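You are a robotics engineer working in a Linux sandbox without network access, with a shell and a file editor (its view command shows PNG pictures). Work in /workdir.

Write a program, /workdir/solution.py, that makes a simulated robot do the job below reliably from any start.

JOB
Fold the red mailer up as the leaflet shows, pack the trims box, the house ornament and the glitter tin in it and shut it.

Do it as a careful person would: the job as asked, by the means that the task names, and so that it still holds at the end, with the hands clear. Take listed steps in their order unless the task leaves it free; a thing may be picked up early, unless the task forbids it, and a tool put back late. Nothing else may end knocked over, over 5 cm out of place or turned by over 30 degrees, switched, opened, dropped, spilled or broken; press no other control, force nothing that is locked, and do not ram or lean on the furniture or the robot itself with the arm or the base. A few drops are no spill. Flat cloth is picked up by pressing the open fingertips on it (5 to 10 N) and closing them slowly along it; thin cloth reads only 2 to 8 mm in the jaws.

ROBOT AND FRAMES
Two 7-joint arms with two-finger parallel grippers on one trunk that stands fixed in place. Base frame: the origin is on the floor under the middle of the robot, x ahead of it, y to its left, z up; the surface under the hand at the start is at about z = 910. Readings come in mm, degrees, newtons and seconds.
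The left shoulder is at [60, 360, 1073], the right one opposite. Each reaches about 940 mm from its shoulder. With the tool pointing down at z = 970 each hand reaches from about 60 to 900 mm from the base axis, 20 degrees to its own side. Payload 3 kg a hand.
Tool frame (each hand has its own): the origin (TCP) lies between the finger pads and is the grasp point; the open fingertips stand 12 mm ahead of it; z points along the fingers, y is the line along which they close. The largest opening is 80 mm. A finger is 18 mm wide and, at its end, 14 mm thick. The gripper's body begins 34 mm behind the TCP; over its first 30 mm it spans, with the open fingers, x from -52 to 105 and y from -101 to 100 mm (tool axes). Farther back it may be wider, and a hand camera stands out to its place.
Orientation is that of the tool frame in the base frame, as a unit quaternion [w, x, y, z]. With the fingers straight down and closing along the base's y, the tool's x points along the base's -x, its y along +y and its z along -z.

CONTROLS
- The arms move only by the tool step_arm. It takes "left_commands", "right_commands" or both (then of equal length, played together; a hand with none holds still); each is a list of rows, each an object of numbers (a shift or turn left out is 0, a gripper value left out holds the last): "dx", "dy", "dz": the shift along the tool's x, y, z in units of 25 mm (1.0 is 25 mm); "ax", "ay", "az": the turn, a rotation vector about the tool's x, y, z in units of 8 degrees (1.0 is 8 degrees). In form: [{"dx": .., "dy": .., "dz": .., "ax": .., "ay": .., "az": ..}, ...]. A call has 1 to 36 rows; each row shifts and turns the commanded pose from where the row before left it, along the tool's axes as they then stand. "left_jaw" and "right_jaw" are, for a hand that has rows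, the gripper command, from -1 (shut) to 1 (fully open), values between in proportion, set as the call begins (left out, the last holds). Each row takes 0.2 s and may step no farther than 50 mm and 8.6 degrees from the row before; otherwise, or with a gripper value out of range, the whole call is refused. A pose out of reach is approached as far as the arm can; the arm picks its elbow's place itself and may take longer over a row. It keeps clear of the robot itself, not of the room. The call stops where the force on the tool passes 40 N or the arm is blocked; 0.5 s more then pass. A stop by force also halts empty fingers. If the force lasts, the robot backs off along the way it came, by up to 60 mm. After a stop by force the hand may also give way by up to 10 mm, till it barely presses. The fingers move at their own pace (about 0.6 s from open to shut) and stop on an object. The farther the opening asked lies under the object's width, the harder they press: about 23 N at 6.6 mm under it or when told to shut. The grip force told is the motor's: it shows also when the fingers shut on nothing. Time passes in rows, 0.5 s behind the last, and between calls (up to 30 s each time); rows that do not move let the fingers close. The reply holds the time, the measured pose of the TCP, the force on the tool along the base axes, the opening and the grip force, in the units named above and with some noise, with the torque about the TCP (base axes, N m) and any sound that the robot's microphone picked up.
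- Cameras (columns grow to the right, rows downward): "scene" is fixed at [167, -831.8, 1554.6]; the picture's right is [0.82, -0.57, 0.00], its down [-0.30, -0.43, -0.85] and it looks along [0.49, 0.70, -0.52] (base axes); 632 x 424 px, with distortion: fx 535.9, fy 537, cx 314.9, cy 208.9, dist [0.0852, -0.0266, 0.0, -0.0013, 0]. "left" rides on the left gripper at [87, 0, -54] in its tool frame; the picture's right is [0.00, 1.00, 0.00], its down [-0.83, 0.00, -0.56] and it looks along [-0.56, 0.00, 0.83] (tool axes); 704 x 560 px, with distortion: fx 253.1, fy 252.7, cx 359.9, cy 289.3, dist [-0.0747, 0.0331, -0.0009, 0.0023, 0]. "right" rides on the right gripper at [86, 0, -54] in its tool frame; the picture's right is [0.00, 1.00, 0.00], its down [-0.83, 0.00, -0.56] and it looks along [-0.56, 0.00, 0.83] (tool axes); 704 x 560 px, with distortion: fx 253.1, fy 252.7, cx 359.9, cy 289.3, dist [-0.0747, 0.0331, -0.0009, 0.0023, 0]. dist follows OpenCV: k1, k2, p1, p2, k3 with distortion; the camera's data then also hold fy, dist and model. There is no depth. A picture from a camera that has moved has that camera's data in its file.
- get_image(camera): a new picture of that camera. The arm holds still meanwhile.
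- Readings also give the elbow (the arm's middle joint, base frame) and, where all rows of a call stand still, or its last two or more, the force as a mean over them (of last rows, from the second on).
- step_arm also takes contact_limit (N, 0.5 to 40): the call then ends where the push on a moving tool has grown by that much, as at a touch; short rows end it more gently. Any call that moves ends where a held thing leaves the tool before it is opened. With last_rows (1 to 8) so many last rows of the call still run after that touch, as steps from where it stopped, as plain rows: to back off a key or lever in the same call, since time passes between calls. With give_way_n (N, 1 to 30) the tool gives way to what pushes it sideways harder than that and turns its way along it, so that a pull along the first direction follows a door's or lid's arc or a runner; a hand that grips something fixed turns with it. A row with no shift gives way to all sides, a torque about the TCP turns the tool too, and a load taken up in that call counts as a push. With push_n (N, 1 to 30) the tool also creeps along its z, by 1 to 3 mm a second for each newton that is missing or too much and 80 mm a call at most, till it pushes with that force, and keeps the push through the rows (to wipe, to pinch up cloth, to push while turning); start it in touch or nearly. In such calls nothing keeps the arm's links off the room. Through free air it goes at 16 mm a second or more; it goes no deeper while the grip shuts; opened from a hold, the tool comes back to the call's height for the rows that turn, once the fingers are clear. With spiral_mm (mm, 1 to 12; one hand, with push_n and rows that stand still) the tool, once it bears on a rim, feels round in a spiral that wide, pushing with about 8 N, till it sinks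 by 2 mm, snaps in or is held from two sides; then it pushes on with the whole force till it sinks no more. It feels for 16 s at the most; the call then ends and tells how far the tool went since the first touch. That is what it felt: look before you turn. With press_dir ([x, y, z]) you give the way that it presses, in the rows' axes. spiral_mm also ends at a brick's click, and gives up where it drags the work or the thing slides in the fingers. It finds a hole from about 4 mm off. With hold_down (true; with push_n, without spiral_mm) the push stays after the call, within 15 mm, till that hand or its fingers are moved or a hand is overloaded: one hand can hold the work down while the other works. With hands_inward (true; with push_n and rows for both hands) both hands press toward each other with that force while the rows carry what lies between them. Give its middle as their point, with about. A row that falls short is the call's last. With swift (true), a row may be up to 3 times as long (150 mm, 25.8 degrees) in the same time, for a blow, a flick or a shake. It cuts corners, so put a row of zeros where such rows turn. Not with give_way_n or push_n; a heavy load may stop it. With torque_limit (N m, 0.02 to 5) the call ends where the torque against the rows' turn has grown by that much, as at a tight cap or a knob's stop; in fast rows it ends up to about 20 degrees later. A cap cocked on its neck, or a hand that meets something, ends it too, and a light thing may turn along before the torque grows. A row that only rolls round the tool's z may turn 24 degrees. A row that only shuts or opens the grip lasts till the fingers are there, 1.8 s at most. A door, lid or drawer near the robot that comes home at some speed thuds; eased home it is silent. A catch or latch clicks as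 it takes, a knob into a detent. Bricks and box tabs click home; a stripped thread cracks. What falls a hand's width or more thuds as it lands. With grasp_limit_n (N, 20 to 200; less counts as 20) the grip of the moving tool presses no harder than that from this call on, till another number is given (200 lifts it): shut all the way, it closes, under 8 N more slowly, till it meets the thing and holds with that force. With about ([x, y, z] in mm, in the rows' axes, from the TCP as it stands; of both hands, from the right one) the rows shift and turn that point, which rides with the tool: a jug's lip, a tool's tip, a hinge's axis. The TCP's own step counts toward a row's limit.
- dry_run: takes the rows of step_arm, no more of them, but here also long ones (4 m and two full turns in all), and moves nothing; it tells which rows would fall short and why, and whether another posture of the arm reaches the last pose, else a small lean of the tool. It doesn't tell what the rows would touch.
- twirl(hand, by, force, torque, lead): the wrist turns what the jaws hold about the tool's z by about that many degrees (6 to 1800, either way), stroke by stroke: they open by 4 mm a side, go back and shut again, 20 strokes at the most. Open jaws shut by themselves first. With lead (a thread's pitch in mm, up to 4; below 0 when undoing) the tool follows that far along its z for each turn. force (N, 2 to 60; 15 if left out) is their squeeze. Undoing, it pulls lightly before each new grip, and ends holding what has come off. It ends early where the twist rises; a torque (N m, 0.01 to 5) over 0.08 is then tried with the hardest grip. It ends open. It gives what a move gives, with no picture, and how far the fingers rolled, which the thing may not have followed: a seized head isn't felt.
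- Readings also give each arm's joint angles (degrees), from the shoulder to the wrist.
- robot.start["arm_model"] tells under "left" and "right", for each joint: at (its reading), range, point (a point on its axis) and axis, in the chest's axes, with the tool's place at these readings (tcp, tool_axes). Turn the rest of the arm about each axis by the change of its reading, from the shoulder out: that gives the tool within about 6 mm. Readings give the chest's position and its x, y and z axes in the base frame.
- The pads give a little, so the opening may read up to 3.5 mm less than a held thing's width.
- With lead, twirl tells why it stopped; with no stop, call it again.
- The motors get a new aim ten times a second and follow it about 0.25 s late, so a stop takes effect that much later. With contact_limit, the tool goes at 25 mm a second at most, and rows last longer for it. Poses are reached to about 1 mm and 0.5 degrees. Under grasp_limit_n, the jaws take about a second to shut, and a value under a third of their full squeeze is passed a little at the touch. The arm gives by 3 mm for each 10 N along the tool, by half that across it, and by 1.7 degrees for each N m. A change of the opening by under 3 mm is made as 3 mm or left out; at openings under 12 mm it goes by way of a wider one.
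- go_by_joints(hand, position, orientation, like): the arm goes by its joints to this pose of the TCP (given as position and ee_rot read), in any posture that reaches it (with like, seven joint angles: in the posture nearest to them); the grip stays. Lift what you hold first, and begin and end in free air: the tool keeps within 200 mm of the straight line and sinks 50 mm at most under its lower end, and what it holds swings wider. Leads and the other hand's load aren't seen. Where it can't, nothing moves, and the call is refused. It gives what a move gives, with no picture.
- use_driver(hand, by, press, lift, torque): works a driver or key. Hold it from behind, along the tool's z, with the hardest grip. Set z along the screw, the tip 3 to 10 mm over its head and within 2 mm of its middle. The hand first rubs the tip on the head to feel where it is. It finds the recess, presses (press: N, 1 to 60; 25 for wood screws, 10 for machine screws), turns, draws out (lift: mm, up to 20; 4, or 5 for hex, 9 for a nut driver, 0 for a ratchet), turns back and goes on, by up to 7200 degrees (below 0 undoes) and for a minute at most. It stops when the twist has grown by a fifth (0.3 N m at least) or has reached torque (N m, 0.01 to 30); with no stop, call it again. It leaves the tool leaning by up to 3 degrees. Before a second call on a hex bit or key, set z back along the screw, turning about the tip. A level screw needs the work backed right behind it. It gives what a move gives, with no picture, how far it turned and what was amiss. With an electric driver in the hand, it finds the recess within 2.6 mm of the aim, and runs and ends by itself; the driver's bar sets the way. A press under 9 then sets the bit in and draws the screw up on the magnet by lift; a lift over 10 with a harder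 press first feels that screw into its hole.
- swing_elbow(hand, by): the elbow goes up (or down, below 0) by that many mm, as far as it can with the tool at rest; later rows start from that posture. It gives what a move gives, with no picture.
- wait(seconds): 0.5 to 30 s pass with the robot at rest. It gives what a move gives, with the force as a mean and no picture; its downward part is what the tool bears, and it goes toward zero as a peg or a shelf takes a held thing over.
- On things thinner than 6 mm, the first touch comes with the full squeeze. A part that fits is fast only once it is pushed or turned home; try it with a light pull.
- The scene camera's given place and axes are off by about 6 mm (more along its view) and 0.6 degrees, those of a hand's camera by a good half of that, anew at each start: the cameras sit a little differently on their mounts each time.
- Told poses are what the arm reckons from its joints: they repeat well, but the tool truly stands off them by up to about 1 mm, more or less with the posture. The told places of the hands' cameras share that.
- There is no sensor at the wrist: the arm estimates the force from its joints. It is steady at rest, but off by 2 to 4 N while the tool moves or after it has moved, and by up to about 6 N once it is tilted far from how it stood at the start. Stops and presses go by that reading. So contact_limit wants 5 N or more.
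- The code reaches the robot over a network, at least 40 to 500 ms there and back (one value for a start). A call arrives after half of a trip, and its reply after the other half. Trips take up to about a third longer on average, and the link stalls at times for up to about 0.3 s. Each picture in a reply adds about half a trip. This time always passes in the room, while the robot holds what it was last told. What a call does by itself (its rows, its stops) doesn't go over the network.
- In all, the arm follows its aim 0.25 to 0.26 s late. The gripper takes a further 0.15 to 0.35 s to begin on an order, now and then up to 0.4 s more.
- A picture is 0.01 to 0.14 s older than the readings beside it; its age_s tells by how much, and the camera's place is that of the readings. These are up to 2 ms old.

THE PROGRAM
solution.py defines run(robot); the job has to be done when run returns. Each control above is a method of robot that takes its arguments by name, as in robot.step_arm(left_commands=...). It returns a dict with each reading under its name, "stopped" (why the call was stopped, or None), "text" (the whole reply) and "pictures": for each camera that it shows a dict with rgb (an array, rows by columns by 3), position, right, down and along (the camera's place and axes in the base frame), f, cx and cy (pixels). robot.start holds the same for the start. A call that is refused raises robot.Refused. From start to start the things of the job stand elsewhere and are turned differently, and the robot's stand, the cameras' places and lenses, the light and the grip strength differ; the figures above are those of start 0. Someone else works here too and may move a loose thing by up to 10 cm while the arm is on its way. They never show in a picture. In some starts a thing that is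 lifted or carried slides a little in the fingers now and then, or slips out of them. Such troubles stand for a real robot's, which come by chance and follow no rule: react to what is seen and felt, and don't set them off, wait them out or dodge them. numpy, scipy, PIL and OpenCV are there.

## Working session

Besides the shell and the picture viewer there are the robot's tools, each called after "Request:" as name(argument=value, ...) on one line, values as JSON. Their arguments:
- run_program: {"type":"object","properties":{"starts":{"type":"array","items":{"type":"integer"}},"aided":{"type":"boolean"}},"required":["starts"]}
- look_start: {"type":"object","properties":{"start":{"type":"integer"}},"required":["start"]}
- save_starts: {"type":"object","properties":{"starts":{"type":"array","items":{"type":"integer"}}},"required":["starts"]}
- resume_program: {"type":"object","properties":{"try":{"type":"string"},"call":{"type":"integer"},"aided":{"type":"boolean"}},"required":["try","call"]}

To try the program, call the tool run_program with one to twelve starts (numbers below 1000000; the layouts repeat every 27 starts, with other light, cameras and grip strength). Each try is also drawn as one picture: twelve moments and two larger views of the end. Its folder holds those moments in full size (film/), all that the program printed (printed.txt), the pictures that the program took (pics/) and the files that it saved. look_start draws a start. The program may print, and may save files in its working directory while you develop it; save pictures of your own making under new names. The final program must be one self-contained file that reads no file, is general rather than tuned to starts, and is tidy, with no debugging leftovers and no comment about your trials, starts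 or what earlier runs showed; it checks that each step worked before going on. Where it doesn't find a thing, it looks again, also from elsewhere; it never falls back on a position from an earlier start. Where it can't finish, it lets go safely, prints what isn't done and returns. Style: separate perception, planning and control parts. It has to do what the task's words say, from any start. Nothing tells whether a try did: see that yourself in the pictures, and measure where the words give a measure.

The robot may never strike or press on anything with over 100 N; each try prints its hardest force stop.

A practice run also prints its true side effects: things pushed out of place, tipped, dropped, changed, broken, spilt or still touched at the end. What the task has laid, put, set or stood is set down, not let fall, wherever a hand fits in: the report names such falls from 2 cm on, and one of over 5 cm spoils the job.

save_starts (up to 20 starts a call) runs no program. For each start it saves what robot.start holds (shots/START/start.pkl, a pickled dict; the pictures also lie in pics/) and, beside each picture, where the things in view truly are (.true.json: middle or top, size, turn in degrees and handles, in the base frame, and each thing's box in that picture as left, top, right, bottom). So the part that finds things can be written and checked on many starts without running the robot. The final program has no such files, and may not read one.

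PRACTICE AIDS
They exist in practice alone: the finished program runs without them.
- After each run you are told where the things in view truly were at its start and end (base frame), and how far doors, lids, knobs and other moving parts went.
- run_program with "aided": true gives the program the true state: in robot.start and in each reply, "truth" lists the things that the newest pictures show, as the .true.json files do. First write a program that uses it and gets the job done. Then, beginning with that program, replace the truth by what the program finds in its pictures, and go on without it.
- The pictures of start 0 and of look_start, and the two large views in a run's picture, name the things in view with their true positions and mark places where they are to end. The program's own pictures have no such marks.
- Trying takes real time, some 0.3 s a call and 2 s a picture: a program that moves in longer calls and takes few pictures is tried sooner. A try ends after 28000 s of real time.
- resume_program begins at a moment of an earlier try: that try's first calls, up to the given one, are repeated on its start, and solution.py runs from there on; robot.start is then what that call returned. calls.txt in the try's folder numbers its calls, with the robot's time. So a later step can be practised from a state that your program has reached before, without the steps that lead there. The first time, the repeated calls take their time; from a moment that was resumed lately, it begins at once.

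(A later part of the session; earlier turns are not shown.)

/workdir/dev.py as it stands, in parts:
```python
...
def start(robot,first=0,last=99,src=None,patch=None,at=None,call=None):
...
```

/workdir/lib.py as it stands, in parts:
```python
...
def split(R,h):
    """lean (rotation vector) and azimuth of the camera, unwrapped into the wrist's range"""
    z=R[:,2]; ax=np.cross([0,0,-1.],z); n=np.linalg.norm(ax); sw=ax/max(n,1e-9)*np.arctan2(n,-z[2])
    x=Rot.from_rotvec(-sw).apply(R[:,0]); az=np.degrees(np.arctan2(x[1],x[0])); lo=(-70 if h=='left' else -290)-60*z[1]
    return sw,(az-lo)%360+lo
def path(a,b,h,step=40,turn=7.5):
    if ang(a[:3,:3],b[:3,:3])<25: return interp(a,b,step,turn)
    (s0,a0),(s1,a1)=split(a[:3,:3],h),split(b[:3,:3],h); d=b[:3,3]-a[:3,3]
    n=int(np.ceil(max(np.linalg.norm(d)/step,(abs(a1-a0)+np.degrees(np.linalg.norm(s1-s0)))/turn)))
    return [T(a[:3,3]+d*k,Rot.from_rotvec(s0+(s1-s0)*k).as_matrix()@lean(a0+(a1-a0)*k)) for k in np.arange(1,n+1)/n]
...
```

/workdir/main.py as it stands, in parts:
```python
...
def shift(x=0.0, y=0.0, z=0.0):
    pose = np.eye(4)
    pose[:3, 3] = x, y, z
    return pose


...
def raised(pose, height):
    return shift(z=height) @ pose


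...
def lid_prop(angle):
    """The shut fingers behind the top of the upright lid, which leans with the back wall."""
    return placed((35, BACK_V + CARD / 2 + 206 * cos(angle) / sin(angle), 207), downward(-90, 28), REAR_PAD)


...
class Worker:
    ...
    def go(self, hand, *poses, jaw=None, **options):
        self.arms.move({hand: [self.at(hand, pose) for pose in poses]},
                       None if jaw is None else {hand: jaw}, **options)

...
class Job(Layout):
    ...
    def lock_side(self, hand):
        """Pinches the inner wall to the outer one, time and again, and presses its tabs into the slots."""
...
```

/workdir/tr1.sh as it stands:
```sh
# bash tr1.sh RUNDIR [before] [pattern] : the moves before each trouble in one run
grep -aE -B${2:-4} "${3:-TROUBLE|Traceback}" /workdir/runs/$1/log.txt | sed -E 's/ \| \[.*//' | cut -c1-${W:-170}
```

```bash
cd /workdir; awk '/TROUBLE/{c++} c>=1||NR>0' runs/129_start60/log.txt | grep -v "^ #.*check" | sed -E 's/ \| \[.*//' | cut -c1-260 | tail -42 | head -34
```

```text
  .#73 MOVED red mailer [606  75 912  33] -> [572  59 911 -18   0] since 71
  .#73 t=122 lay_out>slide:2054 r p[701 -27 926] F[ 2 -1  0] w30.0 g0 l p[546 286 924] F[-2 -2  6] w30.0 g1 
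  .#75 MOVED red mailer [572  59 911 -18] -> [547 113 912 -72   0] since 73
  .#75 t=131 lay_out>slide:2054 r p[554 -41 926] F[ 1 -4  2] w30.4 g0 l p[718 270 924] F[-4  4 11] w29.6 g0 
  .#77 MOVED red mailer [547 113 912 -72] -> [547 147 912 -90   0] since 75
  .#77 t=134 lay_out>slide:2054 r p[508  -2 926] F[-1 -5  4] w30.0 g0 l p[758 244 924] F[0 2 8] w30.0 g0 
  .#78 t=136 lay_out>slide:2056 r p[508  -3 931] F[ 0  1 -2] w30.0 g0 l p[758 244 926] F[ 1 -1 -1] w29.6 g0 
  .#80 t=137 lay_out>slide:2058 r p[507  -2 986] F[-1  1 -3] w30.0 g0 l p[759 245 981] F[ 0 -1  0] w29.6 g0 
  .#82 t=146 stand_by>travel:1786 l p[ 431  392 1197] F[ 1 -2  2] w29.6 g0 
  .#85 t=153 pick_up>come_over:1892 r p[ 838  -30 1013] F[-2 -1  0] w69.9 g0 
 #86 glitter tin True [873 -52  43] err (array([ 2.9,  0.6,  0. , 30.8]), 0) [203.  320.1   9. ]
  .#88 t=155 pick_up>grip:1922 r p[858 -43 956] F[-2 -1  0] w69.9 g0 
  .#89 t=156 pick_up>grip:1923 r p[867 -49 927] F[-2 -1  1] w69.9 g0 
  .#90 t=159 pick_up>grip:1924 r p[867 -49 926] F[-2  0  0] w49.8 g32  HELD[-0.5  1.   9.5] tilt 0
  .#91 t=160 pick_up>grip:1925 r p[857 -43 954] F[-1  1 -2] w39.9 g0 
  #91 pick_up>grip:1925 stopped in row 3 (right hand): the held thing left the tool; the commanded pose is now the measured one
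== TROUBLE #91 the thing left the fingers
  .#92 t=162 stand_by>travel:1786 l p[ 430  390 1200] F[1 0 0] w29.6 g0 
  #93 DRY travel>_in_reach:1645 right hand would fall short: row 3, 4, 5 (row 3: the arm is stretched; short by 9.0 mm and 0.0 degrees; another posture of the arm reaches the last pose)
== TROUBLE #93 a move of the right hand is out of reach
  .#94 t=163 go_back:1624 r p[857 -43 955] F[-1  1 -1] w0.0 g25 
  .#95 t=164 stand_by>travel:1786 l p[ 430  390 1200] F[ 0 -1  0] w29.6 g0 
  #96 DRY travel>_in_reach:1645 right hand would fall short: row 3, 4, 5 (row 3: the arm is stretched; short by 9.0 mm and 0.0 degrees; another posture of the arm reaches the last pose)
== TROUBLE #96 a move of the right hand is out of reach
  .#97 t=166 go_back:1624 r p[857 -43 954] F[-1  1 -1] w0.0 g25 
  .#98 t=167 stand_by>travel:1786 l p[ 430  390 1201] F[1 0 0] w29.6 g0 
  #99 DRY travel>_in_reach:1645 right hand would fall short: row 3, 4, 5 (row 3: the arm is stretched; short by 9.0 mm and 0.0 degrees; another posture of the arm reaches the last pose)
== TROUBLE #99 a move of the right hand is out of reach
  .#100 t=168 go_back:1624 r p[857 -43 955] F[-1  1 -1] w0.0 g25 
  .#101 t=170 stand_by>travel:1786 l p[ 430  390 1199] F[2 1 0] w29.6 g0 
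  #102 DRY travel>_in_reach:1645 right hand would fall short: row 3, 4, 5 (row 3: the arm is stretched; short by 9.0 mm and 0.0 degrees; another posture of the arm reaches the last pose)
== TROUBLE #102 a move of the right hand is out of reach
  .#103 t=171 go_back:1624 r p[857 -43 954] F[-1  1 -1] w0.0 g25 
  .#104 t=173 stand_by>travel:1786 l p[ 429  390 1200] F[2 0 0] w29.6 g0 
```

```bash
cd /workdir && awk '/^== 8/{f=1} /^== 9/{f=0} f' runs/129_start71/log.txt | grep -v "^ #.*check" | sed -E 's/ \| \[.*//' | cut -c1-230 | head -70
```

```text
== 8 pack the trims box call 449 t=675
  .#451 t=679 stand_by>travel:1786 l p[ 430  390 1199] F[-1  1  1] w30.4 g0 tf=7 riw=91 l=8
  .#454 t=688 pick_up>come_over:1892 r p[ 635 -279 1020] F[1 2 0] w69.5 g0 
 #455 trims box True [ 632 -287  148] err (array([-0.7, -0.5,  0. ,  1.3]), 0) [375.4 113.4   9. ]
  .#457 t=690 pick_up>grip:1922 r p[ 634 -284  959] F[ 0  2 -1] w69.5 g0 
  .#458 t=691 pick_up>grip:1923 r p[ 633 -287  927] F[1 1 0] w69.5 g0 
  .#459 t=693 pick_up>grip:1924 r p[ 633 -286  927] F[ 1  1 -1] w48.4 g36  HELD[ 0.9 -0.7  7.6] tilt 0
  .#460 MOVED trims box [ 632 -286  919  147] -> [ 634 -283  951  147    0] since 459
  .#460 t=695 pick_up>grip:1925 r p[ 634 -283  959] F[ 1  1 -1] w48.4 g37  HELD[ 1.3 -0.3  7.8] tilt 0
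  .#463 MOVED trims box [ 634 -283  951  147] -> [ 435 -150 1088    0    4] since 460
  .#463 t=703 put_in>carry:1980 r p[ 434 -150 1095] F[ 1  2 -2] w48.4 g36 riw=91 tf=7 l=8 HELD[ 0.9 -0.2  7. ] tilt 4
  .#465 MOVED trims box [ 435 -150 1088    0] -> [ 520  124 1017  -92   20] since 463
  .#465 t=710 put_in>carry:1980 r p[ 521  122 1024] F[-1  1 -2] w48.4 g37 l=8 tf=7 HELD[ 1.5 -0.2  7.6] tilt 20
  .#469 MOVED trims box [ 520  124 1017  -92] -> [521 137 934 -92  20] since 467
  .#469 t=713 pack>put_in:2338 r p[521 135 941] F[-1  2 -1] w48.4 g36 l=8 riw=91 HELD[ 1.3 -0.4  7. ] tilt 20
  .#470 MOVED trims box [521 137 934 -92] -> [522 141 922 -93   0] since 469
  #470 INBOX trims box [-51.   2.  -3.]
  .#470 t=715 pack>put_in:2340 r p[521 135 941] F[-1  2 -1] w55.4 g0 l=8 riw=91 HELD[ 1.9 -0.7 19.7] tilt 0
  #471 INBOX trims box [-54.   2.  -3.]
  .#471 t=717 pack>put_in:2344 r p[522 137 941] F[ 0  1 -1] w47.3 g0 l=8 riw=91 HELD[ 2.4 -0.1 19.6] tilt 0
  .#472 t=718 pack>put_in:2345 r p[522 133 941] F[ 0  2 -1] w53.5 g0 l=8 riw=91 HELD[ 2.3  3.8 21.1] tilt 0
  .#474 t=721 pack>put_in:2346 r p[ 521  122 1030] F[-1  1 -2] w53.5 g0 l=7 tf=7
 #475 trims box False [523 144 -90] err (array([-2. , -0.9, -2. ,  2.9]), 2) [-56.4   5.   14. ]
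== TROUBLE #475 the trims box isn't seen in the box
  .#477 t=726 look>retire:1698 r p[ 408  -70 1144] F[ 0  2 -2] w53.5 g0 tf=7 riw=91 l=6
  #478 go_by_joints retire>take_posture:1580  [ 11 -38  28 152  39  33 -33] [  2 -34  -5 132  -3  82  -2]
  .#480 t=733 look>retire:1698 l p[ 410  248 1145] F[-1  4  0] w30.4 g0 tf=7 riw=91
 #482 pack>look 0.87 [522  89 -91] err [-0.3 -0.8  0.2] t=7-3 rt=87+2 ri=91-2
  .#484 t=737 stand_by>travel:1786 l p[ 430  390 1201] F[-1  1  1] w30.4 g0 tf=7 riw=91 l=6
  .#486 t=740 seek>travel:1786 r p[ 492  144 1200] F[ 1  2 -1] w53.5 g0 tf=7 l=6
  .#488 t=743 stand_by>travel:1786 l p[ 430  390 1200] F[0 2 1] w30.4 g0 tf=7 l=6
  .#490 t=749 look_down>travel:1786 r p[ 476   94 1169] F[ 0  1 -1] w53.5 g0 tf=7 l=6
  #492 DRY travel>_in_reach:1645 right hand would fall short: row 4 (row 4: the arm would meet the other arm; short by 20.0 mm and 0.0 degrees; no clear posture reaches the last pose from here; it does with the tool turned by [12.
== TROUBLE #492 a move of the right hand is out of reach
  .#493 t=750 go_back:1624 r p[ 476   94 1169] F[ 0  2 -1] w53.5 g0 tf=7 l=6
  .#495 t=757 look>retire:1698 r p[ 410  -69 1145] F[-1  1 -2] w53.5 g0 tf=7 riw=91 l=6
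  #496 go_by_joints retire>take_posture:1580  [ 12 -38  28 152  39  32 -32] [  2 -34  -5 132  -3  82  -2]
  .#498 t=765 look>retire:1698 l p[ 414  251 1145] F[0 4 0] w30.4 g0 tf=6 riw=91
 #500 pack>look 0.88 [527  92 -88] err [-0.6 -0.6 -0.7] t=6-3 rt=87+2 ri=91-2
  .#502 t=769 stand_by>travel:1786 l p[ 430  391 1200] F[-1  0  0] w30.4 g0 tf=6 riw=91 l=6
  .#504 t=773 seek>travel:1786 r p[ 496  144 1199] F[ 0  0 -1] w53.5 g0 tf=6 l=6
  .#506 t=776 stand_by>travel:1786 l p[ 430  390 1200] F[0 1 1] w30.4 g0 tf=6 l=6
  .#508 t=782 look_down>travel:1786 r p[ 478   97 1170] F[ 0  1 -3] w53.5 g0 tf=6 l=6
  #510 DRY travel>_in_reach:1645 right hand would fall short: row 4 (row 4: the arm would meet the other arm; short by 22.0 mm and 0.0 degrees; no clear posture reaches the last pose from here; it does with the tool turned by [12.
== TROUBLE #510 a move of the right hand is out of reach
  .#511 t=783 go_back:1624 r p[ 478   97 1170] F[ 1  1 -3] w53.5 g0 tf=6 l=6
  .#513 t=790 look>retire:1698 r p[ 424  -72 1145] F[ 0  0 -2] w53.5 g0 tf=6 riw=91 l=6
  #514 go_by_joints retire>take_posture:1580  [ 11 -36  26 150  40  33 -39] [  3 -34  -6 132  -4  82  -1]
  .#516 t=799 look>retire:1698 l p[ 411  247 1145] F[-1  4  0] w30.4 g0 tf=6 riw=91
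 #518 pack>look 0.89 [527  92 -88] err [-0.8 -0.7 -0.7] rt=87+2 ri=91-2
  .#520 t=803 stand_by>travel:1786 l p[ 429  390 1200] F[-1  1  1] w30.4 g0 tf=6 riw=91 l=6
  .#522 t=807 seek>travel:1786 r p[ 499  148 1200] F[ 0  1 -1] w53.5 g0 tf=6 l=6
  .#524 t=810 stand_by>travel:1786 l p[ 430  390 1200] F[-1  0  1] w30.4 g0 tf=6 l=6
  .#526 t=816 look_down>travel:1786 r p[ 478   97 1170] F[ 0  1 -1] w53.5 g0 tf=6 l=6
  #528 DRY travel>_in_reach:1645 right hand would fall short: row 4 (row 4: the arm would meet the other arm; short by 19.0 mm and 0.0 degrees; no clear posture reaches the last pose from here; it does with the tool turned by [12.
== TROUBLE #528 a move of the right hand is out of reach
  .#529 t=817 go_back:1624 r p[ 478   97 1170] F[ 0  1 -1] w53.5 g0 tf=6 l=6
  .#531 t=824 look>retire:1698 r p[ 423  -72 1145] F[ 0  1 -3] w53.5 g0 tf=6 riw=91 l=6
  #532 go_by_joints retire>take_posture:1580  [ 11 -35  26 150  39  33 -38] [  5 -34  -7 132  -4  82  -1]
  .#534 t=832 look>retire:1698 l p[ 411  248 1145] F[ 0  4 -1] w30.4 g0 tf=6 riw=91
 #536 pack>look 0.87 [530  91 -86] err [-0.8 -0.9 -0.1] rt=87+2 ri=91-2
  .#538 t=836 stand_by>travel:1786 l p[ 431  390 1200] F[-1  0  0] w30.4 g0 tf=6 riw=91 l=6
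  .#540 t=840 seek>travel:1786 r p[ 500  147 1201] F[ 0  1 -2] w53.5 g0 tf=6 l=6
  .#542 t=842 stand_by>travel:1786 l p[ 430  390 1200] F[-1  2  2] w30.4 g0 tf=6 l=6
  .#544 t=849 look_down>travel:1786 r p[ 480   96 1170] F[ 1  0 -1] w53.5 g0 tf=6 l=6
  #546 DRY travel>_in_reach:1645 right hand would fall short: row 4 (row 4: the arm would meet the other arm; short by 14.0 mm and 0.0 degrees; no clear posture reaches the last pose from here; it does with the tool turned by [12.
== TROUBLE #546 a move of the right hand is out of reach
  .#547 t=850 go_back:1624 r p[ 480   96 1170] F[ 1  0 -1] w53.5 g0 tf=6 l=6
  .#549 t=856 look>retire:1698 r p[ 431  -76 1145] F[ 0  1 -2] w53.5 g0 tf=6 riw=91 l=6
  #550 go_by_joints retire>take_posture:1580  [  8 -35  27 149  42  34 -42] [  5 -34  -8 132  -4  82   0]
```

```bash
cd /workdir && awk '/^== 8/{f=1} /^== 9/{f=0} f' runs/129_start71/log.txt | grep -v "^ #.*check" | sed -E 's/ \| \[.*//' | cut -c1-150 | tail -14; echo; grep -c "trims box False\|ornament False\|tin False" runs/129_*/log.txt | grep -v ":0"; W=140 bash tr1.sh 129_start70 7;  W=140 bash tr1.sh 129_start65 6
```

```text
  .#565 t=883 go_back:1624 r p[ 480   95 1171] F[ 2  0 -1] w53.5 g0 tf=6 l=6
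  .#567 t=889 look>retire:1698 r p[ 432  -76 1144] F[ 0  1 -2] w53.5 g0 tf=6 riw=91 l=6
  #568 go_by_joints retire>take_posture:1580  [  9 -35  27 149  43  34 -43] [  7 -34  -9 132  -5  82   0]
  .#570 t=898 look>retire:1698 l p[ 410  243 1146] F[ 0  4 -1] w30.4 g0 tf=6 riw=91
 #572 pack>look 0.87 [532  96 -84] err [ 0.4 -0.7 -0.5] rt=87+2 ri=91-2
  .#574 t=902 stand_by>travel:1786 l p[ 431  390 1200] F[-1  2  1] w30.4 g0 tf=6 riw=91 l=7
  .#576 t=906 seek>travel:1786 r p[ 502  146 1199] F[ 0  1 -1] w53.5 g0 tf=6 l=7
  .#579 t=911 stand_by>travel:1786 r p[ 428 -370 1199] F[ 0  2 -1] w53.5 g0 
  .#581 t=918 look_down>travel:1786 l p[ 481  100 1170] F[-1  5  0] w30.4 g0 tf=6 l=7
  .#584 t=920 look_down>travel:1786 l p[ 530  201 1170] F[-1  3  0] w30.4 g0 tf=6 l=7
 #585 trims box True [530 150 -87] err (array([ 0.6, -0.5, -3. ,  0. ]), 0) [-54.8   1.9  12. ]
  .#587 t=925 look>retire:1698 r p[ 439  -73 1145] F[ 0  2 -2] w53.5 g0 tf=6 l=7
  .#589 t=931 look>retire:1698 l p[ 408  245 1144] F[-1  5  0] w30.4 g0 tf=6 riw=91
 #591 pack>look 0.87 [532  97 -84] err [ 0.3 -0.5 -0.5] rt=87+2 ri=91-2

runs/129_start64/log.txt:1
runs/129_start65/log.txt:1
runs/129_start67/log.txt:1
runs/129_start71/log.txt:1
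  .#323 t=491 roll_first_side>lock_side:2283 r p[518 -59 956] F[2 1 0] w9.0 g34 riw=110 rwt=69 tf=1 l=3 fw=85
  .#324 t=493 roll_first_side>lock_side:2287 r p[518 -59 952] F[ 0 -1  2] w14.4 g1 riw=101 rwt=72 tf=1 fw=85 l=3
  .#325 t=496 roll_first_side>lock_side:2288 r p[518 -59 952] F[1 0 2] w9.2 g4 riw=111 rwt=69 tf=1 l=3 fw=85
  .#326 t=497 lock_side>press_wall:2306 r p[518 -59 951] F[-4 -4 19] w9.6 g4 riw=110 rwt=69 tf=1 l=3 fw=85
  .#327 t=498 lock_side>press_wall:2306 r p[518 -59 951] F[-7 -6 29] w9.6 g5 riw=108 rwt=70 tf=1 l=3 fw=85
  .#328 t=500 lock_side>press_wall:2306 r p[518 -59 949] F[-2  0  3] w9.6 g5 tf=1 l=3
  #328 lock_side>press_wall:2306 stopped in row 3 (right hand): the force on the tool passed its limit at 40 N (the readings are from after 
== TROUBLE #328 stopped in row 3 (right hand): the force on the tool passed its limit at 40 N (the readings are from after the stop)
--
  .#506 t=795 pick_up>grip:1923 r p[ 612 -274  926] F[-2 -1  1] w70.4 g0 
  .#507 t=797 pick_up>grip:1924 r p[ 612 -275  926] F[-1  0  0] w48.4 g33  HELD[-1.1 -0.5  7.6] tilt 0
  .#508 MOVED trims box [ 613 -273  919  170] -> [ 611 -276  951  170    0] since 507
  .#508 t=798 pick_up>grip:1925 r p[ 611 -278  958] F[-1  2 -1] w48.4 g33  HELD[-0.9  0.   7.5] tilt 0
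  .#511 MOVED trims box [ 611 -276  951  170] -> [ 598 -260  919  170    0] since 508
  .#511 t=801 put_in>carry:1980 r p[ 554 -210  958] F[ 0 -1  1] w0.0 g23 
  #511 put_in>carry:1980 stopped in row 5 (right hand): the held thing left the tool; the commanded pose is now the measured one
== TROUBLE #511 the thing left the fingers
  .#114 MOVED red mailer [552 193 912 -90] -> [ 552  174 1006  -90   27] since 112
  .#114 t=187 crease_back_wall>lift_by_wing:2156 r p[ 493  128 1031] F[ 0  1 -1] w2.7 g28 fw=68 rfe=-11 row=5 lfe=-11 rwt=2
  .#116 t=190 crease_back_wall>lift_by_wing:2157 l p[ 713  289 1028] F[-1  2 -2] w79.9 g0 fw=68 rfe=-11 row=5 lfe=-11 rwt=2
  .#118 MOVED red mailer [ 552  174 1006  -90] -> [545 195 938 -90  29] since 116
  .#118 t=194 crease_back_wall>lift_by_wing:2158 r p[489 164 944] F[ 2 -1  3] w2.7 g28 l p[ 682  305 1058] F[-1  2 -4] w79.9 g0 fw=101 llw=2
  .#119 t=197 lift_by_wing>shut_on_card:1729 l p[ 682  306 1059] F[ 1  3 -3] w8.1 g28 llw=-7 fw=111 rfe=-11 bw=2 lfe=-11
== TROUBLE #119 the left hand missed the card
```

```bash
cd /workdir && awk '/^== 6/{f=1} /^== 8/{f=0} f' runs/129_start64/log.txt | sed -E 's/ \| \[.*//' | awk '/lock_side|press_wall/{n++; if(n%9!=1) next} {print}' | cut -c1-150 | head -64
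```

```text
== 6 roll the right wall in call 311 t=512
  .#313 t=516 hold_front>approach:1689 l p[ 490  435 1095] F[1 0 2] w35.9 g0 lfe=67 rfe=67 lbe=69 rbe=68
  .#315 t=519 hold_front>approach:1691 l p[ 514  239 1016] F[0 1 0] w35.9 g0 fw=81 lfe=67 lbe=69 bw=77 rfe=67 rbe=68
 #316 check hold_front>check_place:1722 0.77 [-0.  -0.2  0.2]
  .#318 t=521 roll_first_side>hold_front:1737 l p[513 240 945] F[-1  1  5] w35.9 g0 fw=81 lfe=67 lbe=69 bw=77 rfe=67 rbe=68
  .#319 t=524 hold_front>shut_on_card:1729 l p[513 240 945] F[0 1 4] w3.0 g23 fw=81 lfe=67 lbe=69 bw=77 rfe=67 rbe=68
  .#321 t=527 roll_first_side>raise_side:2263 r p[ 485  -46 1096] F[2 3 0] w50.0 g0 fw=81 lfe=67 lbe=69 bw=77 rfe=67 rbe=68
  .#323 t=529 roll_first_side>raise_side:2264 r p[ 570  -85 1034] F[-1  2 -1] w50.0 g0 fw=81 lfe=67 lbe=69 bw=77 rfe=67
  .#325 MOVED red mailer [572 195 912 -90] -> [572 204 975 -90  20] since 323
  .#325 t=532 roll_first_side>raise_side:2265 l p[ 514  259 1002] F[ 2 -1 -1] w3.0 g23 fw=70 lfe=67 low=5 lbe=69 bw=76 lwt=2 rfe=67
  .#326 t=533 roll_first_side>raise_side:2266 r p[ 571  -48 1000] F[2 3 0] w50.0 g0 fw=70 lfe=67 low=5 lbe=69 bw=76 lwt=2 rfe=67 rbe=68
  .#328 MOVED red mailer [572 204 974 -90] -> [573 196 911 -90   0] since 326
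  .#328 t=537 roll_first_side>raise_side:2267 r p[ 571    5 1006] F[-1  1  0] w50.0 g0 l p[514 239 945] F[0 0 5] w3.0 g23 fw=80 riw=7 rwt=7 lfe=67 row
  .#329 t=539 roll_side>roll_first_side:2227 l p[518 239 945] F[-2  0  4] w3.0 g22 riw=6 lfe=67 rwt=6 row=59 lbe=69 rbe=76 rfe=87 bw=72
  .#331 t=544 roll_side>roll_first_side:2228 r p[564  96 998] F[1 1 1] w50.3 g1 rwt=53 riw=13 lfe=67 lbe=69 bw=71
  .#332 t=546 roll_first_side>let_go:1750 l p[518 239 945] F[-1  0  1] w19.6 g0 rwt=54 riw=12 lfe=67 lbe=69 bw=71
  .#333 t=548 roll_first_side>let_go:1751 l p[ 519  239 1004] F[ 0  0 -1] w19.6 g0 rwt=56 riw=11 lfe=67 lbe=69 bw=71
  .#335 t=553 roll_side>roll_first_side:2230 l p[ 591  260 1201] F[ 0 -1  0] w0.0 g18 rwt=58 riw=9 fw=87 bw=71
  .#337 t=555 roll_side>roll_first_side:2231 l p[ 737  228 1131] F[2 0 2] w0.0 g18 rwt=59 riw=8 row=87 fw=87 bw=71
  .#339 t=559 roll_side>roll_first_side:2233 l p[ 628  229 1131] F[ 2 -1  1] w0.0 g18 rwt=59 riw=8 tf=1 l=4 fw=87
  .#341 t=564 roll_first_side>roll_inner_wall:2272 r p[569 101 960] F[0 2 2] w50.3 g1 rwt=99 riw=49 tf=1 l=4 fw=86
  .#342 t=565 roll_first_side>roll_inner_wall:2276 r p[568 113 960] F[ 0  2 -1] w38.5 g1 riw=41 rwt=97 tf=1 fw=86 l=4
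  .#343 t=567 roll_first_side>roll_inner_wall:2276 r p[569 108 960] F[ 1  2 -2] w28.1 g2 riw=52 rwt=97 tf=1 fw=86 l=4
  .#344 t=568 roll_first_side>roll_inner_wall:2277 r p[569 102 959] F[2 7 3] w20.0 g6 riw=64 rwt=97 tf=1 l=4 fw=86
  .#345 t=570 roll_first_side>lock_side:2283 r p[569 102 960] F[1 9 2] w19.2 g21 riw=66 rwt=96 tf=1 l=4 fw=86
  .#354 t=586 roll_first_side>lock_side:2292 r p[569 102 961] F[1 4 0] w18.9 g1 rwt=74 tf=1 l=4 fw=86
  .#363 t=602 roll_first_side>lock_side:2283 r p[569 101 960] F[ 2  0 -1] w9.6 g22 riw=108 rwt=69 tf=1 l=3 fw=86
  .#372 t=616 lock_side>press_wall:2306 r p[570 100 951] F[-3 -2 31] w11.1 g8 riw=107 rwt=69 tf=1 l=3 fw=86
  .#381 t=630 lock_side>press_wall:2306 r p[570 100 951] F[-5 -3 32] w11.8 g10 riw=105 rwt=70 tf=1 l=3 fw=85
  .#390 t=644 lock_side>press_wall:2306 r p[569 100 953] F[ 0  1 13] w11.5 g9 riw=106 rwt=69 tf=1 l=3 fw=85
  .#399 t=658 roll_first_side>lock_side:2283 r p[569  99 956] F[ 0  2 -2] w9.2 g23 riw=110 rwt=69 tf=1 l=3 fw=85
  .#408 t=671 lock_side>press_wall:2306 r p[570 100 951] F[-1 -3 31] w11.8 g10 riw=106 rwt=70 tf=1 l=3 fw=85
  .#417 t=686 lock_side>press_wall:2306 r p[570 100 951] F[-4 -2 30] w11.5 g8 riw=107 rwt=69 tf=1 l=3 fw=85
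  .#426 t=700 lock_side>press_wall:2306 r p[570 100 953] F[-2  0 14] w11.8 g11 riw=105 rwt=70 tf=1 l=3 fw=85
  .#435 t=714 roll_first_side>lock_side:2283 r p[569  99 956] F[ 1  0 -6] w9.2 g23 riw=110 rwt=69 tf=1 l=4 fw=85
  .#444 t=728 lock_side>press_wall:2306 r p[570 100 951] F[-4 -1 30] w11.5 g10 riw=106 rwt=69 tf=1 l=3 fw=85
  .#453 t=743 lock_side>press_wall:2306 r p[570 100 951] F[-4 -2 31] w11.8 g10 riw=105 rwt=70 tf=1 l=3 fw=85
  .#462 t=758 lock_side>press_wall:2306 r p[569 100 952] F[-2 -3 12] w11.5 g8 riw=106 rwt=69 tf=1 l=3 fw=85
  .#471 t=771 roll_first_side>lock_side:2283 r p[569  99 957] F[0 2 1] w9.2 g23 riw=112 rwt=67 tf=1 l=3 fw=85
  .#480 t=784 lock_side>press_wall:2306 r p[570 100 951] F[-4 -3 31] w11.5 g11 riw=105 rwt=70 tf=1 l=3 fw=85
  .#489 t=798 lock_side>press_wall:2306 r p[570 100 951] F[-7 -6 31] w11.8 g10 riw=106 rwt=70 tf=1 l=3 fw=84
  .#498 t=813 lock_side>press_wall:2306 r p[569  99 952] F[-2  2 14] w11.8 g10 riw=105 rwt=70 tf=1 l=3 fw=84
  .#507 t=827 roll_first_side>lock_side:2283 r p[569  99 956] F[ 0  0 -5] w9.2 g23 riw=110 rwt=69 tf=1 l=4 fw=84
  .#516 t=841 lock_side>press_wall:2306 r p[570 100 951] F[-3 -3 31] w10.4 g4 riw=108 rwt=69 tf=1 l=4 fw=84
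  .#525 t=855 lock_side>press_wall:2306 r p[570 100 951] F[-3 -4 30] w11.5 g11 riw=106 rwt=69 tf=1 l=3 fw=84
  .#534 t=870 lock_side>press_wall:2306 r p[570 100 952] F[-1 -1 11] w11.5 g8 riw=107 rwt=69 tf=1 l=3 fw=84
  .#543 t=882 roll_first_side>lock_side:2294 r p[569  99 953] F[ 0  3 -2] w16.3 g0 riw=107 rwt=69 tf=1 l=3 fw=84
== TROUBLE #549 the right wall's tabs didn't click home
  .#551 MOVED red mailer [570 194 912 -90] -> [649 193 916 -90   5] since 549
  .#551 t=894 go_back:1624 l p[ 737  228 1131] F[-1  0  3] w0.0 g18 rwt=69 riw=107 fw=84
  .#553 MOVED red mailer [649 193 916 -90] -> [693 194 911 -90   0] since 551
  .#553 t=898 go_back:1624 l p[ 592  259 1200] F[2 1 0] w0.0 g18 rwt=69 fw=84 riw=106
  .#555 t=906 go_back:1624 l p[ 519  241 1005] F[-2  5  2] w0.0 g18 rwt=69 fw=84 riw=106 lfe=66 lbe=68
  .#556 t=908 go_back:1627 l p[ 520  240 1005] F[-2  6  2] w20.0 g0 rwt=69 fw=84 riw=106 lfe=66 lbe=68
  .#558 t=912 look>retire:1698 r p[ 462   29 1144] F[-1  2 -3] w30.0 g0 fw=84 lfe=66 lbe=68 rwt=69 riw=106
  #559 go_by_joints retire>take_posture:1580  [  1 -19  42 135  28  26 -20] [ 45  -8 -30 138  -6  50 -71]
  .#561 t=919 look>retire:1698 l p[ 465  354 1144] F[2 0 1] w20.0 g0 lfe=66 rwt=69 fw=84 riw=106
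  #562 go_by_joints retire>take_posture:1580  [  2 -19  42 135  28  26 -20] [ -4 -40  -4 152  33  50 -70]
 #564 begin>look 0.83 [691 192 -90] err [-1.5 -1.8 -0.2] f=84-1 t=0+4 rfe=89-22 rt=69-9 ri=106-107 lfe=66+2
  .#566 t=932 look>retire:1698 r p[ 441   65 1191] F[ 2  2 -4] w30.0 g0 lfe=66 fw=84 rwt=69 lbe=68
  .#568 t=935 look>retire:1698 l p[ 443  325 1190] F[ 3 -1  1] w20.0 g0 lfe=66 rwt=69 fw=84 riw=106 lbe=68
 #571 begin>look 0.82 [691 192 -90] err [-1.6 -1.8 -0.2] f=84-1 rfe=89-22 ro=89+28 rt=69-70 ri=106-5 lfe=66-68 lbe=68+2
  .#573 t=955 hold_front>approach:1689 l p[ 608  432 1094] F[0 0 2] w35.9 g0 lfe=66 lbe=68
  .#575 t=958 hold_front>approach:1691 l p[ 632  221 1026] F[0 1 1] w35.9 g0 fw=84 lfe=66 rwt=69 lbe=68 riw=106
```

```bash
cd /workdir && awk '/^== 6/{f=1} /^== 7/{f=0} f' runs/129_start64/log.txt | sed -E 's/ \| \[.*//' | awk '/#575 /{g=1} g' | cut -c1-150 | head -50; echo; awk '/^== 6/{f=1} /^== 7/{f=0} f' runs/129_start64/log.txt | sed -E 's/ \| \[.*//' | awk '/#363 /{g=1} g' | cut -c1-150 | head -14
```

```text
  .#575 t=958 hold_front>approach:1691 l p[ 632  221 1026] F[0 1 1] w35.9 g0 fw=84 lfe=66 rwt=69 lbe=68 riw=106
 #576 check hold_front>check_place:1722 0.56 [3.  0.9 0.3]
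  .#578 t=960 begin>hold_front:1737 l p[634 223 955] F[1 0 1] w35.9 g0 fw=84 lfe=66 lbe=68 riw=106 rwt=69
  .#579 t=962 hold_front>shut_on_card:1729 l p[633 223 955] F[2 0 1] w3.0 g23 fw=83 lfe=66 lbe=68 riw=106 rwt=69
  .#581 MOVED red mailer [692 195 912 -90] -> [573 196 912 -90   0] since 579
  .#581 t=967 roll_side>begin:2079 l p[514 225 956] F[ 2 -2  0] w3.0 g23 fw=83 lfe=66 lbe=68 riw=106 rwt=69
  .#582 t=969 begin>let_go:1750 l p[514 225 956] F[ 2 -1  0] w30.0 g0 fw=83 lfe=66 lbe=68 riw=106 rwt=69
  .#583 t=970 begin>let_go:1751 l p[ 508  225 1016] F[1 0 0] w30.0 g0 fw=83 lfe=66 lbe=68 rwt=69 riw=106
  .#585 t=973 look>retire:1698 r p[ 462   34 1145] F[ 1  2 -1] w30.0 g0 fw=83 lfe=66 lbe=68 rwt=69 riw=106
  .#587 t=978 look>retire:1698 l p[ 464  355 1145] F[1 1 0] w30.0 g0 rwt=69 lfe=66 riw=106 lbe=68
  #588 go_by_joints retire>take_posture:1580  [  2 -18  41 135  26  25 -19] [ -4 -40  -4 152  33  50 -70]
 #590 begin>look 0.83 [575 186 -91] err [-0.3 -1.9 -0.4] f=83-0 rfe=89-8 ro=89+10 rt=69-70 ri=106-5 lfe=66-0 lbe=68+0
  .#592 t=991 look>retire:1698 r p[ 442   65 1190] F[ 2  2 -2] w30.0 g0 lfe=66 rwt=69 lbe=68
  .#594 t=994 look>retire:1698 l p[ 443  325 1190] F[2 1 0] w30.0 g0 rwt=69 lfe=66 riw=106 fw=83 lbe=68
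 #597 begin>look 0.84 [575 186 -91] err [-0.1 -1.6 -0.4] f=83-0 rfe=89-8 ro=89+6 rt=69-70 ri=106-5 lfe=66+1 lbe=68+1
  .#599 t=1007 roll_side>approach:1689 r p[ 483  -51 1095] F[ 3  4 -3] w34.0 g0 rwt=69 riw=106 lfe=66 fw=83
  .#601 t=1010 roll_side>approach:1691 r p[571 100 958] F[ 1  3 -1] w34.0 g0 riw=106 rwt=69 fw=83 lbe=68
  .#602 t=1011 roll_side>lock_side:2283 r p[570  91 956] F[2 2 2] w8.9 g23 riw=114 rwt=65 fw=83 lbe=68
  .#603 t=1013 roll_side>lock_side:2287 r p[570  91 951] F[ 2  3 -1] w15.2 g2 riw=99 rwt=73 fw=83 lbe=68
  .#604 t=1015 roll_side>lock_side:2288 r p[570  91 952] F[0 3 0] w9.2 g8 riw=109 rwt=70 fw=83 lbe=68
  .#605 t=1016 lock_side>press_wall:2306 r p[570  91 950] F[-2  1 11] w9.6 g8 riw=99 rwt=80 fw=87 lbe=68
  #605 lock_side>press_wall:2306  heard: click, click
  .#606 t=1018 lock_side>press_wall:2310 r p[570  91 950] F[ 0  2 -1] w9.2 g8 riw=99 rwt=80 lbe=68
  .#607 t=1019 roll_side>lock_side:2294 r p[570  91 951] F[ 1  2 -2] w16.3 g0 riw=99 rwt=80 lbe=68
  .#608 t=1021 lock_side>press_wall:2306 r p[570  92 950] F[ 1  1 11] w16.3 g0 riw=98 rwt=82 lbe=68
  .#609 t=1022 lock_side>press_wall:2306 r p[570  92 949] F[ 1  1 21] w16.3 g0 lbe=68
  .#610 t=1023 lock_side>press_wall:2306 r p[570  93 949] F[-2 -2 30] w16.3 g0 lbe=68
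  .#611 t=1025 lock_side>press_wall:2310 r p[570  91 950] F[ 2  2 -2] w16.3 g0 lbe=68
  .#612 t=1026 lock_side>let_go:1750 r p[570  91 950] F[ 2  2 -2] w30.3 g0 lbe=68
  .#613 t=1028 lock_side>let_go:1751 r p[ 561   91 1010] F[3 3 0] w30.3 g0 lfe=66 lbe=68
  .#615 t=1032 look>retire:1698 r p[ 461   28 1144] F[ 0  0 -1] w30.3 g0 lfe=66 lbe=68
  .#617 t=1035 look>retire:1698 l p[ 469  349 1145] F[ 0 -1  2] w30.0 g0 lfe=66 lbe=68
 #619 roll_side>look 0.85 [574 184 -91] err [-0.2 -2.  -0.2] lfe=66+1 lbe=68+0

  .#363 t=602 roll_first_side>lock_side:2283 r p[569 101 960] F[ 2  0 -1] w9.6 g22 riw=108 rwt=69 tf=1 l=3 fw=86
  .#364 t=604 roll_first_side>lock_side:2287 r p[569 100 954] F[2 6 0] w14.4 g1 riw=105 rwt=70 tf=1 l=3 fw=86
  .#365 t=606 roll_first_side>lock_side:2288 r p[569 100 954] F[1 6 0] w11.5 g8 riw=106 rwt=69 tf=1 l=3 fw=86
  .#366 t=608 lock_side>press_wall:2306 r p[569 100 953] F[ 0  3 14] w11.5 g8 riw=106 rwt=69 tf=1 l=3 fw=86
  .#367 t=609 lock_side>press_wall:2306 r p[569 100 951] F[-1  1 20] w11.5 g9 riw=106 rwt=69 tf=1 l=3 fw=86
  .#368 t=611 lock_side>press_wall:2306 r p[569 100 951] F[-3 -2 29] w11.5 g9 riw=106 rwt=69 tf=1 l=3 fw=86
  .#369 t=612 lock_side>press_wall:2306 r p[570 100 951] F[-4 -2 31] w11.5 g8 riw=106 rwt=69 tf=1 l=3 fw=86
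  .#370 t=613 lock_side>press_wall:2306 r p[570 100 951] F[-4 -2 31] w11.5 g8 riw=106 rwt=69 tf=1 l=3 fw=86
  .#371 t=615 lock_side>press_wall:2306 r p[570 100 951] F[-4 -2 31] w11.5 g8 riw=107 rwt=69 tf=1 l=3 fw=86
  .#372 t=616 lock_side>press_wall:2306 r p[570 100 951] F[-3 -2 31] w11.1 g8 riw=107 rwt=69 tf=1 l=3 fw=86
  .#373 t=618 lock_side>press_wall:2310 r p[568 100 952] F[3 3 0] w11.1 g8 riw=107 rwt=69 tf=1 l=3 fw=86
  .#374 t=619 roll_first_side>lock_side:2292 r p[569  99 952] F[1 0 0] w16.3 g0 riw=107 rwt=69 tf=1 l=2 fw=86
  .#375 t=621 roll_first_side>lock_side:2283 r p[569  99 956] F[ 1  4 -2] w9.6 g23 riw=109 rwt=69 tf=1 l=3 fw=86
  .#376 t=622 roll_first_side>lock_side:2287 r p[569 100 955] F[1 3 2] w14.8 g1 riw=100 rwt=72 tf=1 l=3 fw=86
```

```bash
cd /workdir && cat > t29.py <<'E'
import glob,re,sys
for d in sorted(sum((glob.glob(f'runs/{p}*') for p in sys.argv[1:]),[])):
    L=open(d+'/log.txt').read(); o=[]
    for step in (6,7):
        m=re.search(rf'== {step} .*?(?=== {step+1} |\Z)',L,re.S)
        if not m: continue
        lines=m.group(0).split('\n'); k=next((i for i,l in enumerate(lines) if 'heard' in l and 'click' in l),None)
        pre=lines[:k]; pin=sum('lock_side' in l and re.search(r' g[23]\d',l) is not None and 'press_wall' not in l for l in pre)
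        pr=[l for l in pre if 'press_wall' in l and ' F[' in l]; F=[int(re.search(r'F\[.*?(-?\d+)\]',l).group(1)) for l in pr]
        w=[re.search(r' w(\S+)',l).group(1) for l in pr][-2:]
        o.append(f"pinches {pin:2} presses {len(pr):2} lastF {F[-3:]} w{w} {'CLICK in '+lines[k].split()[1][-14:-5] if k else 'none'}")
    print(d[5:],*o,sep=' | ')
E
python t29.py 129 109_start3
```

```text
109_start31 | pinches  2 presses  1 lastF [11] w['9.6'] CLICK in ress_wall | pinches  2 presses  1 lastF [13] w['9.5'] CLICK in ress_wall
109_start32 | pinches  0 presses  1 lastF [15] w['9.5'] CLICK in ress_wall | pinches  0 presses  2 lastF [16, 26] w['9.2', '9.5'] CLICK in ress_wall
109_start33 | pinches  4 presses 31 lastF [32, 30, 30] w['10.7', '10.7'] CLICK in ress_wall | pinches  8 presses  1 lastF [12] w['9.6'] CLICK in ress_wall
109_start35 | pinches  4 presses  3 lastF [19, 27, 28] w['9.8', '9.8'] CLICK in ress_wall | pinches  5 presses  0 lastF [] w[] CLICK in lock_side
109_start36 | pinches  5 presses 12 lastF [24, 27, 30] w['10.6', '10.2'] CLICK in ress_wall | pinches  4 presses  1 lastF [12] w['9.6'] CLICK in ress_wall
109_start38 | pinches  3 presses  1 lastF [12] w['9.4'] CLICK in ress_wall | pinches  4 presses  1 lastF [16] w['9.5'] CLICK in ress_wall
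109_start39 | pinches  1 presses  4 lastF [20, 30, 28] w['9.8', '9.8'] CLICK in ress_wall | pinches  2 presses  2 lastF [17, 28] w['9.2', '9.2'] CLICK in ress_wall
129_start60
129_start61 | pinches  4 presses  5 lastF [30, 32, 27] w['9.4', '9.5'] CLICK in ress_wall | pinches  2 presses  0 lastF [] w[] CLICK in lock_side
129_start62 | pinches  4 presses 12 lastF [20, 29, 28] w['10.1', '10.1'] CLICK in ress_wall | pinches  5 presses  1 lastF [14] w['9.4'] CLICK in ress_wall
129_start63 | pinches  4 presses  8 lastF [32, 31, -1] w['9.2', '9.5'] CLICK in ress_wall | pinches  4 presses  1 lastF [14] w['9.5'] CLICK in ress_wall
129_start64 | pinches 25 presses 125 lastF [26, -1, 11] w['16.3', '9.6'] CLICK in ress_wall | pinches  5 presses  1 lastF [15] w['9.2'] CLICK in ress_wall
129_start65 | pinches  2 presses  1 lastF [11] w['9.5'] CLICK in ress_wall | pinches  4 presses  1 lastF [9] w['9.5'] CLICK in ress_wall
129_start66 | pinches  2 presses  1 lastF [12] w['9.4'] CLICK in ress_wall | pinches  3 presses  1 lastF [14] w['9.4'] CLICK in ress_wall
129_start67 | pinches  1 presses  1 lastF [11] w['9.5'] CLICK in ress_wall | pinches  1 presses  2 lastF [16, 25] w['9.2', '9.5'] CLICK in ress_wall
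129_start68 | pinches  4 presses  1 lastF [10] w['9.8'] CLICK in ress_wall | pinches  4 presses  0 lastF [] w[] CLICK in lock_side
129_start69 | pinches  4 presses 11 lastF [14, 24, 26] w['9.9', '10.2'] CLICK in ress_wall | pinches  7 presses  0 lastF [] w[] CLICK in lock_side
129_start70 | pinches  3 presses 11 lastF [19, 29, 3] w['9.6', '9.6'] CLICK in ress_wall | pinches  3 presses  0 lastF [] w[] CLICK in lock_side
129_start71 | pinches  6 presses 12 lastF [26, 27, 30] w['9.5', '9.5'] CLICK in ress_wall | pinches  2 presses  2 lastF [18, 29] w['9.2', '9.2'] CLICK in ress_wall
```

```bash
cd /workdir && cat > solution.py <<'E'
import sys; sys.path.insert(0,'/workdir')
import dev
from main import *
def p(job):
    job.go("left", lid_prop(86), raised(lid_prop(86), 55), shift(120, -100, 55) @ lid_prop(86))
    job.lock_side("right")
def run(robot): dev.start(robot,first=6,last=6,src='129_start64',call=344,patch=p)
E
```

```text
(no output)
```

Request:
resume_program(try="129_start64", call=344, aided=true)

```text
start 64: the program ran to its end; ended at 628 s after 34 calls; force stops 0; side effects: none; picture: runs/130_start64/film.png
truly, at the start (base frame, mm): red mailer middle [644.0, 163.0, 911.0], turned -100.0 degrees; trims box middle [775.0, -152.0, 919.0], turned -19.0 degrees; red mailer inside top [648.0, 162.0, 913.0], turned -100.0 degrees; house ornament middle [576.0, -144.0, 919.0], turned -101.0 degrees; glitter tin middle [680.0, -134.0, 919.0], turned -9.0 degrees; red mailer front wall middle [558.0, 178.0, 911.0], turned to 0.0 degrees (shut 90.0, open 0.0); red door gable middle [552.0, -350.0, 975.0], turned -135.0 degrees; red mailer left front ear middle [579.0, 295.0, 911.0], turned to -0.0 degrees (shut 90.0, open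 0.0); window wall middle [492.0, -290.0, 949.0], turned -135.0 degrees; window wall middle [522.0, -320.0, 949.0], turned -135.0 degrees; blue window gable middle [581.0, -380.0, 975.0], turned -135.0 degrees; red mailer left outer wall middle [666.0, 294.0, 911.0], turned to -0.0 degrees (shut 90.0, open 0.0); snowy tree middle [615.0, -257.0, 957.0], turned -90.0 degrees; red mailer right front ear middle [539.0, 61.0, 911.0], turned to -0.0 degrees (shut 90.0, open 0.0); red mailer left wall top middle [673.0, 331.0, 911.0], turned to 0.0 degrees (shut 90.0, open 0.0); wall holder middle [537.0, -335.0, 919.0], turned -135.0 degrees
truly, at the end (base frame, mm): red mailer middle [575.0, 192.0, 911.0], turned -90.0 degrees; trims box middle [769.0, -201.0, 919.0], turned -104.0 degrees; red mailer inside top [579.0, 192.0, 913.0], turned -90.0 degrees; house ornament middle [576.0, -144.0, 919.0], turned -101.0 degrees; glitter tin middle [680.0, -134.0, 919.0], turned -9.0 degrees; red mailer right wall top middle [574.0, 97.0, 980.0], turned to 88.8 degrees (shut 90.0, open 0.0); red mailer right inner wall middle [574.0, 101.0, 946.0], turned to 90.6 degrees (shut 90.0, open 0.0); red mailer right outer wall middle [574.0, 93.0, 946.0], turned to 89.6 degrees (shut 90.0, open 0.0); red mailer right front ear middle [543.0, 97.0, 945.0], turned to 89.5 degrees (shut 90.0, open 0.0); red mailer right back ear middle [606.0, 97.0, 945.0], turned to 89.5 degrees (shut 90.0, open 0.0); red mailer right lid wing middle [633.0, 80.0, 1032.0], turned to -0.8 degrees (shut 90.0, open 0.0); red mailer lid middle [633.0, 192.0, 1032.0], turned to -0.3 degrees (shut 90.0, open 0.0); red mailer front wall middle [519.0, 192.0, 945.0], turned to 87.8 degrees (shut 90.0, open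 0.0); red mailer back wall middle [630.0, 192.0, 946.0], turned to 87.9 degrees (shut 90.0, open 0.0); red mailer tuck flap middle [637.0, 192.0, 1115.0], turned to 0.2 degrees (shut 90.0, open 0.0); red mailer left lid wing middle [634.0, 304.0, 1032.0], turned to -0.4 degrees (shut 90.0, open 0.0)
truly, parts that move: red mailer front wall turns from 90 (shut) to 0 (open) degrees: 0 at the start, 0 to 147.3 on the way, 87.8 at the end; red mailer left front ear turns from 90 (shut) to 0 (open) degrees: -0 at the start, -27.9 to 124.9 on the way, 67.3 at the end; red mailer left outer wall turns from 90 (shut) to 0 (open) degrees: -0 at the start, -0 to 5.4 on the way, 0.5 at the end; red mailer right front ear turns from 90 (shut) to 0 (open) degrees: -0 at the start, -27.9 to 123.8 on the way, 89.5 at the end; red mailer left wall top turns from 90 (shut) to 0 (open) degrees: 0 at the start, 0 to 2.6 on the way, 2.6 at the end; red mailer right wall top turns from 90 (shut) to 0 (open) degrees: 0 at the start, -0.5 to 99.1 on the way, 88.8 at the end; red mailer right outer wall turns from 90 (shut) to 0 (open) degrees: -0 at the start, -1.9 to 90.4 on the way, 89.6 at the end; red mailer right inner wall turns from 90 (shut) to 0 (open) degrees: 0 at the start, 0 to 109.5 on the way, 90.6 at the end
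```

```bash
cd /workdir; cat runs/130_start64/log.txt | sed -E 's/ \| \[.*//' | cut -c1-150 | head -40
```

```text
  .#346 t=571  l p[ 546  351 1186] F[ 2 -1  1] w0.0 g18 riw=64 rwt=97 fw=86
  .#347 t=572 lock_side:2283 r p[568  99 958] F[0 4 6] w19.2 g22 riw=68 rwt=94 fw=86
  .#348 t=575 lock_side:2292 r p[568  99 958] F[ 2  4 -2] w24.4 g1 riw=66 fw=86
  .#349 t=577 lock_side:2283 r p[569  99 959] F[2 2 1] w16.6 g21 riw=83 rwt=83 fw=86
  .#350 t=578 lock_side:2292 r p[568  99 958] F[ 0  3 -2] w21.8 g1 riw=74 rwt=87 fw=86
  .#351 t=580 lock_side:2283 r p[568  99 959] F[1 2 1] w15.5 g21 rwt=79 fw=86
  .#352 t=582 lock_side:2292 r p[569  99 958] F[-1  2  0] w21.1 g1 riw=80 rwt=82 fw=86
  .#353 t=584 lock_side:2283 r p[568  99 959] F[2 4 0] w14.8 g18 riw=92 rwt=77 fw=86
  .#354 t=586 lock_side:2292 r p[569  99 958] F[ 0  2 -2] w17.8 g1 riw=83 rwt=83 fw=86
  .#355 t=588 lock_side:2283 r p[569  99 959] F[0 2 0] w14.1 g22 riw=94 rwt=76 fw=86
  .#356 t=589 lock_side:2292 r p[569  99 958] F[1 2 0] w19.6 g1 riw=84 rwt=80 fw=86
  .#357 t=591 lock_side:2283 r p[569  99 960] F[2 2 0] w14.1 g22 riw=97 rwt=74 fw=86
  .#358 t=593 lock_side:2292 r p[568  99 958] F[ 1  2 -1] w19.2 g1 riw=86 rwt=78 fw=86
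  .#359 t=595 lock_side:2283 r p[569  99 959] F[0 2 0] w13.3 g20 riw=99 rwt=72 fw=86
  .#360 t=596 lock_side:2292 r p[569  99 959] F[ 0  2 -1] w18.9 g1 rwt=75 fw=86
  .#361 t=599 lock_side:2283 r p[569  99 959] F[1 1 1] w11.8 g20 riw=104 rwt=70 fw=85
  .#362 t=600 lock_side:2292 r p[569  99 958] F[1 2 0] w17.0 g1 riw=92 rwt=75 fw=85
  .#363 t=602 lock_side:2283 r p[569  99 959] F[-1  0 -1] w11.1 g20 riw=106 rwt=69 fw=85
  .#364 t=604 lock_side:2292 r p[569  99 959] F[ 0  2 -2] w16.3 g1 riw=93 rwt=75 fw=85
  .#365 t=607 lock_side:2283 r p[569  99 959] F[2 1 0] w11.8 g19 riw=104 rwt=70 fw=85
  .#366 t=608 lock_side:2292 r p[569  99 958] F[ 1  3 -1] w17.0 g1 riw=94 rwt=74 fw=85
  .#367 t=611 lock_side:2283 r p[568  99 959] F[ 0  2 -2] w9.6 g21 riw=109 rwt=69 fw=85
  .#368 t=613 lock_side:2287 r p[570  98 952] F[-2  1  3] w13.7 g0 riw=109 rwt=69 fw=85
  .#369 t=615 lock_side:2288 r p[570  97 951] F[0 2 1] w9.2 g11 riw=106 rwt=73 fw=85
  .#370 t=616 lock_side>press_wall:2306 r p[570  97 950] F[-3  0 14] w9.2 g12 riw=99 rwt=81 fw=87
  #370 lock_side>press_wall:2306  heard: click, click
  .#371 t=618 lock_side>press_wall:2310 r p[570  97 950] F[-1  2  2] w9.2 g11 riw=99 rwt=81
  .#372 t=620 lock_side:2294 r p[570  97 950] F[ 0  3 -1] w16.3 g0 riw=98 rwt=81
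  .#373 t=621 lock_side>press_wall:2306 r p[570  98 950] F[-2  3 10] w16.3 g0 riw=96 rwt=83
  .#374 t=622 lock_side>press_wall:2306 r p[570  99 949] F[-4  0 20] w16.3 g0 
  .#375 t=624 lock_side>press_wall:2306 r p[570  99 949] F[-5 -1 28] w16.3 g0 
  .#376 t=625 lock_side>press_wall:2310 r p[570  97 949] F[1 3 0] w16.3 g0 
  .#377 t=627 lock_side>let_go:1750 r p[570  97 949] F[1 3 0] w30.3 g0 
  .#378 t=628 lock_side>let_go:1751 r p[ 560   98 1008] F[2 1 0] w30.3 g0 
== END call 378 t=628
```

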